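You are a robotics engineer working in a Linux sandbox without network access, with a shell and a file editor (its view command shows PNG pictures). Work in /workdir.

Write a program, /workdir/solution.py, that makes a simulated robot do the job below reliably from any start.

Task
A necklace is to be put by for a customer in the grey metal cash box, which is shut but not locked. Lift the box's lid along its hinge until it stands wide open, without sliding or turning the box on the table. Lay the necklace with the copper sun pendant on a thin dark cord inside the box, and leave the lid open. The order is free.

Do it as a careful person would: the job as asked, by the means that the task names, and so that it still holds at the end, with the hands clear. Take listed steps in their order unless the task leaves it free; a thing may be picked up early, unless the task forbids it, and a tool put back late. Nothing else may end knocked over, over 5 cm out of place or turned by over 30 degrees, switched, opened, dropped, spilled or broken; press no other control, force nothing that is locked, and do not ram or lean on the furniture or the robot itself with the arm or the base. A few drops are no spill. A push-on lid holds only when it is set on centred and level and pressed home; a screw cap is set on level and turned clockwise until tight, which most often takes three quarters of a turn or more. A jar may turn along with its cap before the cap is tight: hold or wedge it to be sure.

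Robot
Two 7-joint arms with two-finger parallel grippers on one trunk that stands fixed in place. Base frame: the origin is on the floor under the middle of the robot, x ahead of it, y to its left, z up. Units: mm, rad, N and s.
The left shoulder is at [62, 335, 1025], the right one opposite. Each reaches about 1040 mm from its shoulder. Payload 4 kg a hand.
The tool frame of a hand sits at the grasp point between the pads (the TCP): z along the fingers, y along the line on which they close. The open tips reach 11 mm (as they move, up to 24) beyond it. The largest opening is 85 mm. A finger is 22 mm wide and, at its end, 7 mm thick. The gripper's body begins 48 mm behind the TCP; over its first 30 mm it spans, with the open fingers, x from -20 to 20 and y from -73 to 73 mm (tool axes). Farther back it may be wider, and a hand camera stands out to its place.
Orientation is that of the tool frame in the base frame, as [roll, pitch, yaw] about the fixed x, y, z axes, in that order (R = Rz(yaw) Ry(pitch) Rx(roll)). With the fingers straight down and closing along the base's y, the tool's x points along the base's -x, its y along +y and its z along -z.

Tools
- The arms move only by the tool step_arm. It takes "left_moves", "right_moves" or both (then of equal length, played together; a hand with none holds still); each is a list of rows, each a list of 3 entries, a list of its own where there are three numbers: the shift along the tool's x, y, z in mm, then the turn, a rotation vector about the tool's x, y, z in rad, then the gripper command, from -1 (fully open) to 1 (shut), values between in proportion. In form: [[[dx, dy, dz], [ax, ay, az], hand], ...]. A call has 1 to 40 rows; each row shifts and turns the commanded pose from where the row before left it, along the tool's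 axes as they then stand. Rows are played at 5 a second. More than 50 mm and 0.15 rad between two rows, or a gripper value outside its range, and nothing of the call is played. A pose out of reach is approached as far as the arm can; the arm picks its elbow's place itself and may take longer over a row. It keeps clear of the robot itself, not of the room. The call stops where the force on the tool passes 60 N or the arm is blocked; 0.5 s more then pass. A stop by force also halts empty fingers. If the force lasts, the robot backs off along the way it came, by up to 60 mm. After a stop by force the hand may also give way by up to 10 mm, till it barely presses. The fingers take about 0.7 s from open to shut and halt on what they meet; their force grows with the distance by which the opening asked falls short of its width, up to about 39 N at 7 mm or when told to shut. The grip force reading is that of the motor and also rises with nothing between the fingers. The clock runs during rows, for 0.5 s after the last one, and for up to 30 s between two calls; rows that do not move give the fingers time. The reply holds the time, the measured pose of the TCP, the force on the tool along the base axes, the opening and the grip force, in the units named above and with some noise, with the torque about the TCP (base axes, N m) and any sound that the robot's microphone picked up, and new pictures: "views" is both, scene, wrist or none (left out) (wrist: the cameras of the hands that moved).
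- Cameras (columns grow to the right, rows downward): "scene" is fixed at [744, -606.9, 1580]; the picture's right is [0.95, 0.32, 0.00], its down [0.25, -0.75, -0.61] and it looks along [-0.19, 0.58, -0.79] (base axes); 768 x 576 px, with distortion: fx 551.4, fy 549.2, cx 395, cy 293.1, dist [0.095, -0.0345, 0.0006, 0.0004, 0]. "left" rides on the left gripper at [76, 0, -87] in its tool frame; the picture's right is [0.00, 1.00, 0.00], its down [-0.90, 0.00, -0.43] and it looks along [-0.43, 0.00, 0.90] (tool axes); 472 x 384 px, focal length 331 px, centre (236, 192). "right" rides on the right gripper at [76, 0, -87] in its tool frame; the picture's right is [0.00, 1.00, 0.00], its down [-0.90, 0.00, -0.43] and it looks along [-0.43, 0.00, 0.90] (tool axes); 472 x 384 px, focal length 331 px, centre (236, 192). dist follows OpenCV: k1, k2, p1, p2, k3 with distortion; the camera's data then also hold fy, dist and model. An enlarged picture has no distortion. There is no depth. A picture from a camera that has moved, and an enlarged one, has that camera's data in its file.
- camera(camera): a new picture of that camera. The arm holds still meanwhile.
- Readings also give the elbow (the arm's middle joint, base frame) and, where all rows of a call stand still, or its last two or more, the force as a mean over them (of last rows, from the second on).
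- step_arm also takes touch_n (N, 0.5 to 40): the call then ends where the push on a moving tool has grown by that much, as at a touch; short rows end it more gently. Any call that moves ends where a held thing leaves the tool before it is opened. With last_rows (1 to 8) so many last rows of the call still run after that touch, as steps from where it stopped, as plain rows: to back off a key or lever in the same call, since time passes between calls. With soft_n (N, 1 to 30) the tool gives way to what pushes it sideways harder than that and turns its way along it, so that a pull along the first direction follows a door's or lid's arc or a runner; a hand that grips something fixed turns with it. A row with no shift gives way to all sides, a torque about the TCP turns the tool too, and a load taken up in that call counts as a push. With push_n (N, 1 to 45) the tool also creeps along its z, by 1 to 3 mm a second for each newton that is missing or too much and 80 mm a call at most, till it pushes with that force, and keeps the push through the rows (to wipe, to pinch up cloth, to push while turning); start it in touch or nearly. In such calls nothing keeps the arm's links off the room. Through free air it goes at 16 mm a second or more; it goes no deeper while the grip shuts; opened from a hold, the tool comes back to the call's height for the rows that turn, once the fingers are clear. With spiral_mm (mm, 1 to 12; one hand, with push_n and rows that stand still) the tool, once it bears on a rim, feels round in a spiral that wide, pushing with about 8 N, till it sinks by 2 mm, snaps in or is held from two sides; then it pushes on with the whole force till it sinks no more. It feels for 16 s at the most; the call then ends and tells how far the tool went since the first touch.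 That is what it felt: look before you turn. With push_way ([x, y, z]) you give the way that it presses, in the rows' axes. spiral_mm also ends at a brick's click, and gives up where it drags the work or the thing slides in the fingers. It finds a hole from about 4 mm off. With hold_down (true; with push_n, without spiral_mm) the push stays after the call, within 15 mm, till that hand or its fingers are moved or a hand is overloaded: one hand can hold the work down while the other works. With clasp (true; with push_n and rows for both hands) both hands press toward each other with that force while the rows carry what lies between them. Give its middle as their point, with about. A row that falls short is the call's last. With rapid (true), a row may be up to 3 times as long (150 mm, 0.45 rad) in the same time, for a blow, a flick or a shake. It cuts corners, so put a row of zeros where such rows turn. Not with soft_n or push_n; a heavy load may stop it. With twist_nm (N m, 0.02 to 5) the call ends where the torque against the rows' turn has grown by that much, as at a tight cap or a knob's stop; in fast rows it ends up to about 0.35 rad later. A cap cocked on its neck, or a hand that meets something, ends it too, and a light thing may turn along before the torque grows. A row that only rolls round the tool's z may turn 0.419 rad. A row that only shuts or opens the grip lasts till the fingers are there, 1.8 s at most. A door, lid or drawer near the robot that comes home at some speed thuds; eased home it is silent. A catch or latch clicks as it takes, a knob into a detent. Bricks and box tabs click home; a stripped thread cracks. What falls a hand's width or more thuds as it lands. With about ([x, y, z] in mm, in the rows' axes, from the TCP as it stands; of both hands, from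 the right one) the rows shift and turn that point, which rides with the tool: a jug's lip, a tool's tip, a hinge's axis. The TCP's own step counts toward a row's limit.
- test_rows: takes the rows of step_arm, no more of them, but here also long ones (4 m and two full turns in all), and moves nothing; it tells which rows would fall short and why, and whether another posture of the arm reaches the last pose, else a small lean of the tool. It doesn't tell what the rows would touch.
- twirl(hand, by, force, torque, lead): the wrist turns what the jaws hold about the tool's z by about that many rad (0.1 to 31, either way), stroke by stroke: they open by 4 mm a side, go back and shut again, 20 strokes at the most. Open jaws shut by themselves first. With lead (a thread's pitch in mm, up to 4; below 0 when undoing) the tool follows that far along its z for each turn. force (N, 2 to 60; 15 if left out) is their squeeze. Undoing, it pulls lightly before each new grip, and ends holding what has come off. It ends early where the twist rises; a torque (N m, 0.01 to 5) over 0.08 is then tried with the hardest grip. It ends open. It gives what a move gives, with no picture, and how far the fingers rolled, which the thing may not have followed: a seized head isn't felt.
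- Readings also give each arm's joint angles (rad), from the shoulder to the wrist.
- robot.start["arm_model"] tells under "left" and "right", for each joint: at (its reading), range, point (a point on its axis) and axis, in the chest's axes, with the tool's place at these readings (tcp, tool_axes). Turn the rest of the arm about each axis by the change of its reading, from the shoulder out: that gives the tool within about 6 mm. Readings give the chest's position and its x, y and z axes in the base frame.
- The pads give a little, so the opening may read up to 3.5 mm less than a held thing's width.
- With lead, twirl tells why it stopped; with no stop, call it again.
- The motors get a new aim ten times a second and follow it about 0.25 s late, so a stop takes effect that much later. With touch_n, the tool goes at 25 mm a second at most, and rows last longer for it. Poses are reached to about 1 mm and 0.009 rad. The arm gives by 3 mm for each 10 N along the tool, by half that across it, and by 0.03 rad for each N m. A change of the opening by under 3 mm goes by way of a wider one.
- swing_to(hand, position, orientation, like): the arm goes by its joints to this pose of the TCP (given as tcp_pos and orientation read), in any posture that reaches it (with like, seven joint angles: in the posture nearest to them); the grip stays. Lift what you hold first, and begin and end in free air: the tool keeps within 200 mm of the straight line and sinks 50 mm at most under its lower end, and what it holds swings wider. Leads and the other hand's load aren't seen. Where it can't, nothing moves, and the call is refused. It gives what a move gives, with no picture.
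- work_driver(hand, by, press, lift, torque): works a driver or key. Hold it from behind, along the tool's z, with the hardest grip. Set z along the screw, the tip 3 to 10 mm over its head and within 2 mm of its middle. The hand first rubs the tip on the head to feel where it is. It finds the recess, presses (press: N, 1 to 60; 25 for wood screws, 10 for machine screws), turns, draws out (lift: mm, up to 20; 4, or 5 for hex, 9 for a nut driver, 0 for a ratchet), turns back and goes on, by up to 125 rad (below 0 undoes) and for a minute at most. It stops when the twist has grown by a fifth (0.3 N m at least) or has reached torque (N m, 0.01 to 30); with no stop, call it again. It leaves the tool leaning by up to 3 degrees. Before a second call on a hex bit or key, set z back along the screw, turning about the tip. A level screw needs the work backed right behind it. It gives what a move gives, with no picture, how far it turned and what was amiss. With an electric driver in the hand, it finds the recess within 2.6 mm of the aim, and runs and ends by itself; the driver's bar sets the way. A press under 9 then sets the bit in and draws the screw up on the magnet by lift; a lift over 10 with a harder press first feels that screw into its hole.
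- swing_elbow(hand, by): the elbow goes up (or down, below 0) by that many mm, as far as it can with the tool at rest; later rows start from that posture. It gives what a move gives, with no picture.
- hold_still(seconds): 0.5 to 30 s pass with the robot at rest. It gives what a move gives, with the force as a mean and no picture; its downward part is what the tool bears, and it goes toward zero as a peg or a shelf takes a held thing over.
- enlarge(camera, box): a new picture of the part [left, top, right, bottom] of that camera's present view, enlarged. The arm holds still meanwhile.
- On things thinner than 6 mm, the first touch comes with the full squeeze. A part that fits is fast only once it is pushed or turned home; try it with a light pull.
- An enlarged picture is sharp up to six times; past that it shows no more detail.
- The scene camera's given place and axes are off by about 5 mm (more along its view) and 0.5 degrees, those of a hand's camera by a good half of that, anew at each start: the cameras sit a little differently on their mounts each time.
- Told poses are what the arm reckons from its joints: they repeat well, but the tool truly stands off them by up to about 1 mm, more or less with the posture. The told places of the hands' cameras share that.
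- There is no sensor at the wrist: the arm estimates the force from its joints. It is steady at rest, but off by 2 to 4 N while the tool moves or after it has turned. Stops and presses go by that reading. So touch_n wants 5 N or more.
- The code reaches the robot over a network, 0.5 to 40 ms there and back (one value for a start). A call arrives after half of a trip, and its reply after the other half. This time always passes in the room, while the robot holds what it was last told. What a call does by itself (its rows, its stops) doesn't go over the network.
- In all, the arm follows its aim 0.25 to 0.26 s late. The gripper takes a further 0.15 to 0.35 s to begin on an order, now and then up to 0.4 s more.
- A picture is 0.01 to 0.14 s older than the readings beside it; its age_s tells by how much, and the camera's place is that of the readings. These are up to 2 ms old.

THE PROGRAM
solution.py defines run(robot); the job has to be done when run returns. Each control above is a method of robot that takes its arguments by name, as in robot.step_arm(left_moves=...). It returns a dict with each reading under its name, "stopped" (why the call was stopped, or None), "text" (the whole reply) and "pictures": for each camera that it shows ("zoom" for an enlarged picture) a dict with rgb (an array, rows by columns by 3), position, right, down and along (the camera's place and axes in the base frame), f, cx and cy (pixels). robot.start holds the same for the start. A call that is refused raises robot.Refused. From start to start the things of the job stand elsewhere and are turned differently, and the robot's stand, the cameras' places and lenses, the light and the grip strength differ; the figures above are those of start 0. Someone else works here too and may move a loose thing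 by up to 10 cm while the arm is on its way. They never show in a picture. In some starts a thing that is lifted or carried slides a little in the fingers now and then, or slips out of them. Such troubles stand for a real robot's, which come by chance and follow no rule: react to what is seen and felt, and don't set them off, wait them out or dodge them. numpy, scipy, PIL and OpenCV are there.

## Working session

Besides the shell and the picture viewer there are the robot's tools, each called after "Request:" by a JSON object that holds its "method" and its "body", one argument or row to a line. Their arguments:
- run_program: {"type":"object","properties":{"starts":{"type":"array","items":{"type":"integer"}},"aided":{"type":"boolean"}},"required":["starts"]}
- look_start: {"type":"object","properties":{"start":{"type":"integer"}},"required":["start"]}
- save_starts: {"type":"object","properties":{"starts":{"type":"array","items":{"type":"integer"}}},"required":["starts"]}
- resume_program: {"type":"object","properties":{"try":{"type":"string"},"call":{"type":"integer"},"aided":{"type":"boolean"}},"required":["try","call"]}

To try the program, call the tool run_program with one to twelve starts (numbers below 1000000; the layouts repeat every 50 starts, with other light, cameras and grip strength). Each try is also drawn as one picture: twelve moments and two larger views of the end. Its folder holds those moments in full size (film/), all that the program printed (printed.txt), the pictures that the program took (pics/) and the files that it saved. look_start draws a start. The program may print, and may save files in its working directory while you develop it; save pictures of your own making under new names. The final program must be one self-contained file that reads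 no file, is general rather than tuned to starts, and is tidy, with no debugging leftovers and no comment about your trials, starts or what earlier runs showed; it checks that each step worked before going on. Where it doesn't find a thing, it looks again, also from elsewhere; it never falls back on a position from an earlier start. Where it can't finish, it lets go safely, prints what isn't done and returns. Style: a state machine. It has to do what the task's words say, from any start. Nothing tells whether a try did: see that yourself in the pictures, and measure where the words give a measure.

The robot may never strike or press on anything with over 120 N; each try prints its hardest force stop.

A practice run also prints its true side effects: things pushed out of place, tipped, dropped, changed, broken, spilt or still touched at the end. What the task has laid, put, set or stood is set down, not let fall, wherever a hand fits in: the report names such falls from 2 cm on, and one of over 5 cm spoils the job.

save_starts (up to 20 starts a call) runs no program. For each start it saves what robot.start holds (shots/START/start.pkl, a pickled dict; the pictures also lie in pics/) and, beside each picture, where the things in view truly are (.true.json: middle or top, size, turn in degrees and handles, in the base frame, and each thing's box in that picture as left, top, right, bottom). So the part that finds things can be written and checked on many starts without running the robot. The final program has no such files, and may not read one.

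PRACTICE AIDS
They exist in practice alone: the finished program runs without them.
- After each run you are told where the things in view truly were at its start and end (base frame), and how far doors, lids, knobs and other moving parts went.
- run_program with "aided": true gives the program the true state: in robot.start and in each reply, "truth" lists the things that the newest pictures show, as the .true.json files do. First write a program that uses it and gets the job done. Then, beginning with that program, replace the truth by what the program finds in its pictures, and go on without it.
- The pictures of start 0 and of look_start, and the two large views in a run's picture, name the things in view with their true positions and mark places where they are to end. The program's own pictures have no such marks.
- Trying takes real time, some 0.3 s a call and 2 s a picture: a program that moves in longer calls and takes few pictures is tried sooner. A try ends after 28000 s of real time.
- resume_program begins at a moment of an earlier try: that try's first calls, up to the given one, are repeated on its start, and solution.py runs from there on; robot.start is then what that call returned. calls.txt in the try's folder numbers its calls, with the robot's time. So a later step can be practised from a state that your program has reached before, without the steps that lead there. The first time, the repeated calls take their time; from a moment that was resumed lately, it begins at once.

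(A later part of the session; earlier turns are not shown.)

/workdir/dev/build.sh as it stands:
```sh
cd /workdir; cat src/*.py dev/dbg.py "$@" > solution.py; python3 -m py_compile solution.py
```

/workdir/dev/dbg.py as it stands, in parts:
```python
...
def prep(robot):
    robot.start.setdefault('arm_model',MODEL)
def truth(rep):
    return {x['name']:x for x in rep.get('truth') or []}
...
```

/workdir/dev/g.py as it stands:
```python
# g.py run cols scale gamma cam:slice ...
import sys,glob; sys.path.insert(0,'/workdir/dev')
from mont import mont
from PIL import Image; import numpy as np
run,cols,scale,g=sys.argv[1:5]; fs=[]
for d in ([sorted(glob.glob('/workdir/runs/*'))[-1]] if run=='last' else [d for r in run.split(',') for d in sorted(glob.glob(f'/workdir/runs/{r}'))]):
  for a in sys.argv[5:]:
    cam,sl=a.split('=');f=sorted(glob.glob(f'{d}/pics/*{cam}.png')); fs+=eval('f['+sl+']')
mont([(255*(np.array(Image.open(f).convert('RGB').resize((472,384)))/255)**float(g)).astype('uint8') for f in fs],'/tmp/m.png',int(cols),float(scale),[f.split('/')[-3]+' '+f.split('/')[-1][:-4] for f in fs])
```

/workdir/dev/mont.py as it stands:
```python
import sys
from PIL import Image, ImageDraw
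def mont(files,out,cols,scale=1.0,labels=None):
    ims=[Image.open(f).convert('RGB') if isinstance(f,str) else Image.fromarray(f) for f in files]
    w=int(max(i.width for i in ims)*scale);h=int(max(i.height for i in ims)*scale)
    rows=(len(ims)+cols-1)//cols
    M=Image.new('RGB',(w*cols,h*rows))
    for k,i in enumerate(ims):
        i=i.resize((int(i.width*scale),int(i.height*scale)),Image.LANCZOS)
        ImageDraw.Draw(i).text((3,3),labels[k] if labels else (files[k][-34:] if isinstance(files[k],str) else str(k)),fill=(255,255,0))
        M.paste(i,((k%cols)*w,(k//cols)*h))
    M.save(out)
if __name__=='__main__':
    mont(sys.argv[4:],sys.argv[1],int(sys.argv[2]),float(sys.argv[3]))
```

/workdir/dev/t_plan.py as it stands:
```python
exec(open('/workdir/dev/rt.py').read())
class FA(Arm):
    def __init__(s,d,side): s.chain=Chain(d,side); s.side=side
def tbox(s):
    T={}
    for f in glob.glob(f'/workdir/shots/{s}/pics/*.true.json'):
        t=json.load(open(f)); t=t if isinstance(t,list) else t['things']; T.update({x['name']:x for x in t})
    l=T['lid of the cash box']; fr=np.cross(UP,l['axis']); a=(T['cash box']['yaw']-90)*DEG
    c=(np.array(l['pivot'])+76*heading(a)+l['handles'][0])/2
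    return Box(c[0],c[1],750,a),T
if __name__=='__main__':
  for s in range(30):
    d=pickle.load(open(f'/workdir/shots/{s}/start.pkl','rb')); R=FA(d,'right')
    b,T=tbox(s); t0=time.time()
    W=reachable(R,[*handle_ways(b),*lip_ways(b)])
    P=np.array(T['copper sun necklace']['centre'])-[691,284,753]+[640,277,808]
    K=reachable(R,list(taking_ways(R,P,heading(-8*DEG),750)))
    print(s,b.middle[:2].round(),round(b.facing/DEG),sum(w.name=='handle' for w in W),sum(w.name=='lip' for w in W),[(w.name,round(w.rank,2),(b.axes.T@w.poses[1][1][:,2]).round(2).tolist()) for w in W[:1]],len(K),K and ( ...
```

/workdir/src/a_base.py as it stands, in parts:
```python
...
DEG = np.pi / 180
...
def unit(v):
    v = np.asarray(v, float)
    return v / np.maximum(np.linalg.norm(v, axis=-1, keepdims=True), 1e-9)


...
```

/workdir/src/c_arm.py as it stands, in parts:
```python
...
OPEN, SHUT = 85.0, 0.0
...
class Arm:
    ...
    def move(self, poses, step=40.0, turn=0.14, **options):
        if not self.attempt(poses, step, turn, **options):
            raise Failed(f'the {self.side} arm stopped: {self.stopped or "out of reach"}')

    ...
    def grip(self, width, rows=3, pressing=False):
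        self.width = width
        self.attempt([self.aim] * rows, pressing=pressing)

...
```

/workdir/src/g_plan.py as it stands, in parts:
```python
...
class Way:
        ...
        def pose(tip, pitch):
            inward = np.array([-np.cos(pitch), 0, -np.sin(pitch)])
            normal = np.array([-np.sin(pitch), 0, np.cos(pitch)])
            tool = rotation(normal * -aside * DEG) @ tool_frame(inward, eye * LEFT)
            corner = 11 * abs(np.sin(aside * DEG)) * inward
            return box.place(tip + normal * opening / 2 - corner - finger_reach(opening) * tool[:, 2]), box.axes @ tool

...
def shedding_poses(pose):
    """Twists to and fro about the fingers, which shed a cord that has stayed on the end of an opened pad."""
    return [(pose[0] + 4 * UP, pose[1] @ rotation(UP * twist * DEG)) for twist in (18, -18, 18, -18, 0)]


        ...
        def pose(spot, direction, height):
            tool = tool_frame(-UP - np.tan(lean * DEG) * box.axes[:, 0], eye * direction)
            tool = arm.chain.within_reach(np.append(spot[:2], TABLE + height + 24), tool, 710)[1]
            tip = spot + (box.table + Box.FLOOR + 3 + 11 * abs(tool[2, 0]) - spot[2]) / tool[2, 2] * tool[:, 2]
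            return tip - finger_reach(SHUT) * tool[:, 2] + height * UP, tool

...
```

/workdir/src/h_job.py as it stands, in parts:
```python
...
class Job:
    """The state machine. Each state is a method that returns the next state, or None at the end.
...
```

View /tmp/m.png

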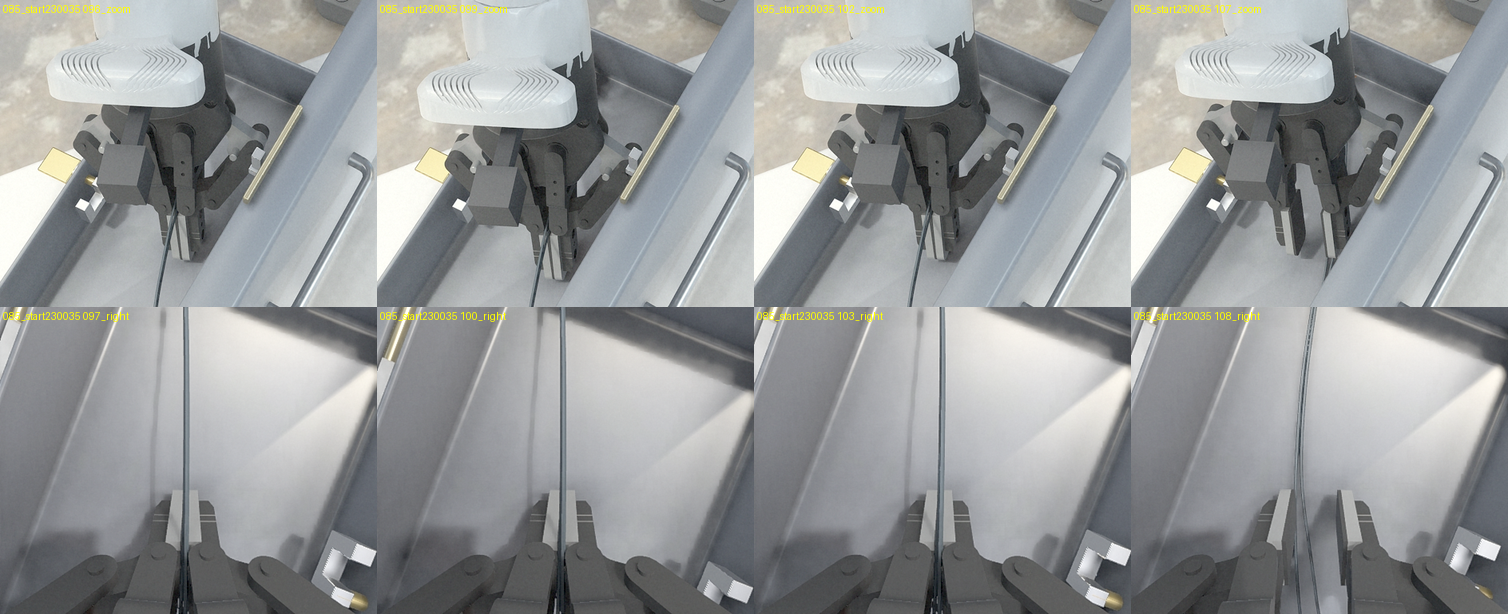

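```bash
cd /workdir; cat > dev/x15.py <<'E'
def run(robot):
    prep(robot); job=Job(robot); arm=job.right; arm.width=SHUT
    along=unit(arm.pose[1][:,0]*[1,1,0]); home=arm.aim
    def show(tag):
        t=truth(robot.camera(camera='right')).get('copper sun necklace',{})
        print(tag,t.get('centre'),t.get('foot_top_z'),t.get('yaw'),arm.opening)
    for w in (3.5,7,11,20):
        arm.grip(w); show(w)
E
sh dev/build.sh dev/x15.py
```

```text
(no output)
```

Request:
{"method": "resume_program", "body": {
  "try": "081_start230035",
  "call": 73,
  "aided": true
}}

```text
start 230035: the program ran to its end; ended at 145 s after 10 calls; force stops 0; side effects: none; picture: runs/086_start230035/film.png
truly, at the start (base frame, mm): lid of the cash box middle [742.0, -417.0, 828.0], turned to -0.0 degrees (shut 0.0, open 100.0); copper sun necklace middle [791.0, 284.0, 753.0], turned -90.0 degrees; cash box middle [740.0, -419.0, 777.0], turned -47.0 degrees; turquoise shell pendant middle [680.0, 82.0, 757.0], turned -90.0 degrees; malachite sun pendant middle [685.0, 28.0, 758.0], turned -90.0 degrees; lapis sun pendant middle [685.0, -27.0, 758.0], turned -90.0 degrees; cash box key middle [695.0, -470.0, 785.0], turned to 90.0 degrees (shut 0.0, open 90.0); dolphin charm middle [686.0, 103.0, 756.0], turned -90.0 degrees; green stone pendant middle [681.0, 135.0, 759.0], turned -90.0 degrees; linen liner middle [702.0, -2.0, 754.0], turned -90.0 degrees
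truly, at the end (base frame, mm): lid of the cash box middle [825.0, -340.0, 878.0], turned to 100.0 degrees (shut 0.0, open 100.0); copper sun necklace middle [730.0, -412.0, 757.0], turned -106.0 degrees; open cash box top [743.0, -416.0, 753.0], turned -48.0 degrees; cash box middle [740.0, -419.0, 777.0], turned -48.0 degrees; cash box key middle [695.0, -469.0, 785.0], turned to 90.0 degrees (shut 0.0, open 90.0); turquoise wrapped pendant middle [922.0, -373.0, 754.0], turned -90.0 degrees; garnet wrapped pendant middle [926.0, -491.0, 754.0], turned -90.0 degrees; rose quartz wrapped pendant middle [920.0, -520.0, 754.0], turned -90.0 degrees; jewellery brush middle [940.0, -290.0, 767.0], turned -90.0 degrees; water jug middle [1010.0, -435.0, 822.0], turned 110.0 degrees; malachite wrapped pendant middle [920.0, -636.0, 754.0], turned -90.0 degrees; beaded ring earring middle [684.0, 328.0, 752.0], turned -90.0 degrees; beaded ring earring middle [683.0, 355.0, 752.0], turned -90.0 degrees; box lid middle [995.0, -585.0, 797.0], turned -90.0 degrees; wire heart earring middle [734.0, 318.0, 753.0], turned -90.0 degrees; wire heart earring middle [733.0, 353.0, 752.0], turned -90.0 degrees
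truly, parts that move: lid of the cash box turns from 0 (shut) to 100 (open) degrees: -0 at the start, -0 to 100 on the way, 100 at the end; cash box key turns from 0 (shut) to 90 (open) degrees: 90 at the start, 90 to 90 on the way, 90 at the end
3.5 [726.0, -415.0, 767.0] [747.0, 786.0] -107.0 2.5
7 [730.0, -412.0, 757.0] [752.0, 762.0] -106.0 7.6
11 [730.0, -412.0, 757.0] [752.0, 762.0] -106.0 10.8
20 [730.0, -412.0, 757.0] [752.0, 762.0] -106.0 20.2
```

Request:
{"method": "resume_program", "body": {
  "try": "081_start640048",
  "call": 72,
  "aided": true
}}

```text
start 640048: the program ran to its end; ended at 136 s after 10 calls; force stops 0; side effects: none; picture: runs/087_start640048/film.png
truly, at the start (base frame, mm): lid of the cash box middle [675.0, -254.0, 828.0], turned to -0.0 degrees (shut 0.0, open 100.0); copper sun necklace middle [741.0, 334.0, 753.0], turned -90.0 degrees; cash box middle [679.0, -254.0, 777.0], turned 94.0 degrees; cash box key middle [745.0, -242.0, 785.0], turned to 90.0 degrees (shut 0.0, open 90.0); turquoise shell pendant middle [630.0, 132.0, 757.0], turned -90.0 degrees; malachite sun pendant middle [635.0, 78.0, 758.0], turned -90.0 degrees; dolphin charm middle [636.0, 153.0, 756.0], turned -90.0 degrees; green stone pendant middle [631.0, 185.0, 759.0], turned -90.0 degrees; lapis sun pendant middle [635.0, 23.0, 758.0], turned -90.0 degrees; shell charm middle [652.0, 148.0, 756.0], turned -90.0 degrees; linen liner middle [652.0, 48.0, 754.0], turned -90.0 degrees; linen liner middle [652.0, 150.0, 753.0], turned -90.0 degrees; seahorse charm middle [659.0, 158.0, 758.0], turned -90.0 degrees; copper sun charm middle [666.0, 136.0, 758.0], turned -90.0 degrees; fish bead middle [676.0, 112.0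, 757.0], turned -90.0 degrees; garnet sun pendant middle [675.0, 50.0, 758.0], turned -90.0 degrees
truly, at the end (base frame, mm): lid of the cash box middle [560.0, -262.0, 878.0], turned to 100.0 degrees (shut 0.0, open 100.0); copper sun necklace middle [643.0, -262.0, 757.0], turned -10.0 degrees; open cash box top [671.0, -255.0, 753.0], turned 94.0 degrees; cash box middle [675.0, -255.0, 777.0], turned 94.0 degrees; cash box key middle [742.0, -243.0, 785.0], turned to 90.0 degrees (shut 0.0, open 90.0); turquoise wrapped pendant middle [872.0, -322.0, 754.0], turned -90.0 degrees; jewellery brush middle [890.0, -240.0, 767.0], turned -90.0 degrees; garnet wrapped pendant middle [876.0, -441.0, 754.0], turned -90.0 degrees; rose quartz wrapped pendant middle [870.0, -470.0, 754.0], turned -90.0 degrees; lapis sun pendant middle [635.0, 23.0, 758.0], turned -90.0 degrees; wire heart earring middle [684.0, 368.0, 753.0], turned -90.0 degrees; wide plain copper ring middle [727.0, 251.0, 765.0], turned -90.0 degrees; polish tin lid middle [978.0, -235.0, 771.0], turned -90.0 degrees; metal polish tin middle [978.0, -235.0, 761.0], turned -90.0 degrees; jasper copper ring middle [740.0, 276.0, 757.0], turned -90.0 degrees; oval hoop earring middle [741.0, 359.0, 752.0], turned -90.0 degrees
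truly, parts that move: lid of the cash box turns from 0 (shut) to 100 (open) degrees: -0 at the start, -0 to 100 on the way, 100 at the end; cash box key turns from 0 (shut) to 90 (open) degrees: 90 at the start, 90 to 90 on the way, 90 at the end
3.5 [643.0, -262.0, 757.0] [752.0, 762.0] -10.0 2.4
7 [643.0, -262.0, 757.0] [752.0, 762.0] -10.0 6.8
11 [643.0, -262.0, 757.0] [752.0, 762.0] -10.0 10.8
20 [643.0, -262.0, 757.0] [752.0, 762.0] -10.0 20.0
```

```bash
cd /workdir; python3 dev/g.py '086*,087*' 4 0.8 0.6 right=-4:
```

```text
(no output)
```

View /tmp/m.png

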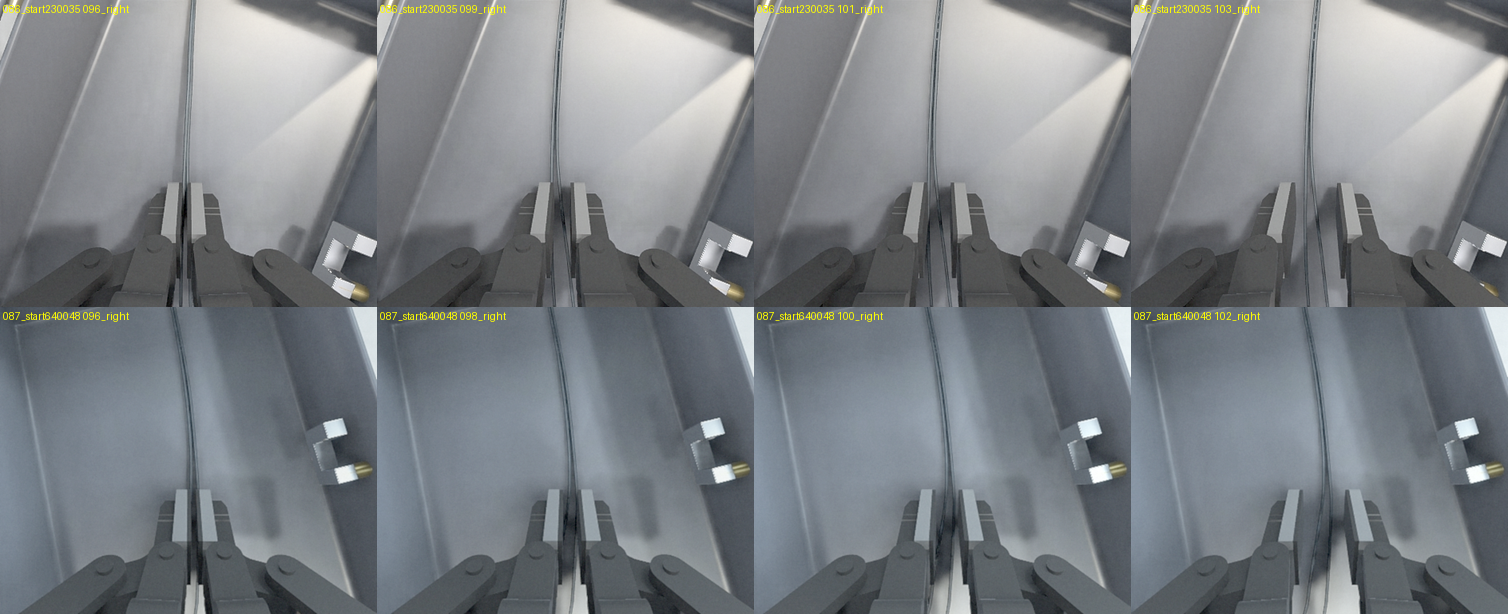

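```bash
cd /workdir; sed -n 1,60p dev/t_in2.py | cut -c1-260; grep -n "^def \|^class " dev/common.py 2>/dev/null; ls dev
```

```text
exec(open('/workdir/dev/t_plan.py').read().split("if __name__")[0])
sys.path.insert(0,'/workdir/dev'); from mont import mont
def lv(f,s,w=85):
    p=loadpic(f); return View(p,run_mount(f),[gripper_parts(*toolpose(p),w)])
def draw(v,pts,col,im=None):
    im=np.ascontiguousarray((255*(v.rgb/255)**.7).astype(np.uint8)) if im is None else im
    for p in v.project(pts): cv2.circle(im,tuple(int(round(x)) for x in p),1,col,-1)
    return im
def note(*a): print(*[np.round(x,2) if not isinstance(x,str) else x for x in a])
if __name__=='__main__':
  ims=[];lab=[]
  for arg in sys.argv[1:]:
    d,_,ns=arg.partition(':'); s=int(d.split('start')[1]); fs=[f'/workdir/runs/{d}/pics/{n}_right.png' for n in ns.split(',')] if ns else sorted(glob.glob(f'/workdir/runs/{d}/pics/*right.png'))[-2:]
    b,_=tbox(s%50); vs=[lv(f,s) for f in fs]; b=fit_box(vs,b,Box.WIDE_OPEN); t0=time.time()
    n,ok=necklace_in_box(vs,b); print(arg,round(time.time()-t0,1),n is not None,ok)
    for v in vs: ims.append(draw(v,n.cord[n.clarity>.4] if n else np.zeros((1,3)),(255,0,0))); lab.append(arg)
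  mont(ims,'/tmp/m.png',4,.8,lab)
build.sh
crop.py
dbg.py
g.py
geo.py
kin.py
last.sh
lib0.py
lint.py
mont.py
rt.py
t_box.py
t_cal.py
t_clear.py
t_fall.py
t_fall2.py
t_hand.py
t_in.py
t_in2.py
t_lay.py
t_lip.py
t_near.py
t_neck.py
t_plan.py
t_see.py
t_zoom.py
tab.py
trial.py
vis.py
x1.py
x10.py
x11.py
x12.py
x13.py
x14.py
x15.py
x2.py
x3.py
x4.py
x5.py
x6.py
x7.py
x8.py
x9.py
```

```bash
cd /workdir; grep -n "def run_mount" -A16 dev/*.py | cut -c1-220 | head -30; cat > dev/x16.py <<'E'
def release(self, opening):
    arm=self.right
    def show(tag):
        t=truth(self.robot.camera(camera='right')).get('copper sun necklace',{})
        return f"{tag}:{t.get('foot_top_z',[0,0])[1]:.0f}"
    self.holding, arm.trail = False, []
    out=[f'lean {np.arcsin(arm.aim[1][2,0])/DEG:.0f} roll {np.arcsin(arm.aim[1][2,1])/DEG:.0f}',show('held')]
    for w in (3.5,7,opening):
        arm.grip(w); out.append(show(w))
    arm.move(shedding_poses(arm.aim)); out.append(show('shed'))
    print(*out)
Job.release=release
E
sh dev/build.sh dev/x16.py
```

```text
dev/rt.py:25:def run_mount(f):
dev/rt.py-26-    d=os.path.dirname(f); side=f.split('_')[-1][:-4]
dev/rt.py-27-    if (d,side) not in _M:
dev/rt.py-28-        ps=[loadpic(g) for g in sorted(glob.glob(f'{d}/*_{side}.png'))[1:4 if side=='right' else 3]]
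dev/rt.py-29-        _M[d,side]=fit_mount([(View(p),finger_lines(*toolpose(p),85)) for p in ps])
dev/rt.py-30-    return _M[d,side]
```

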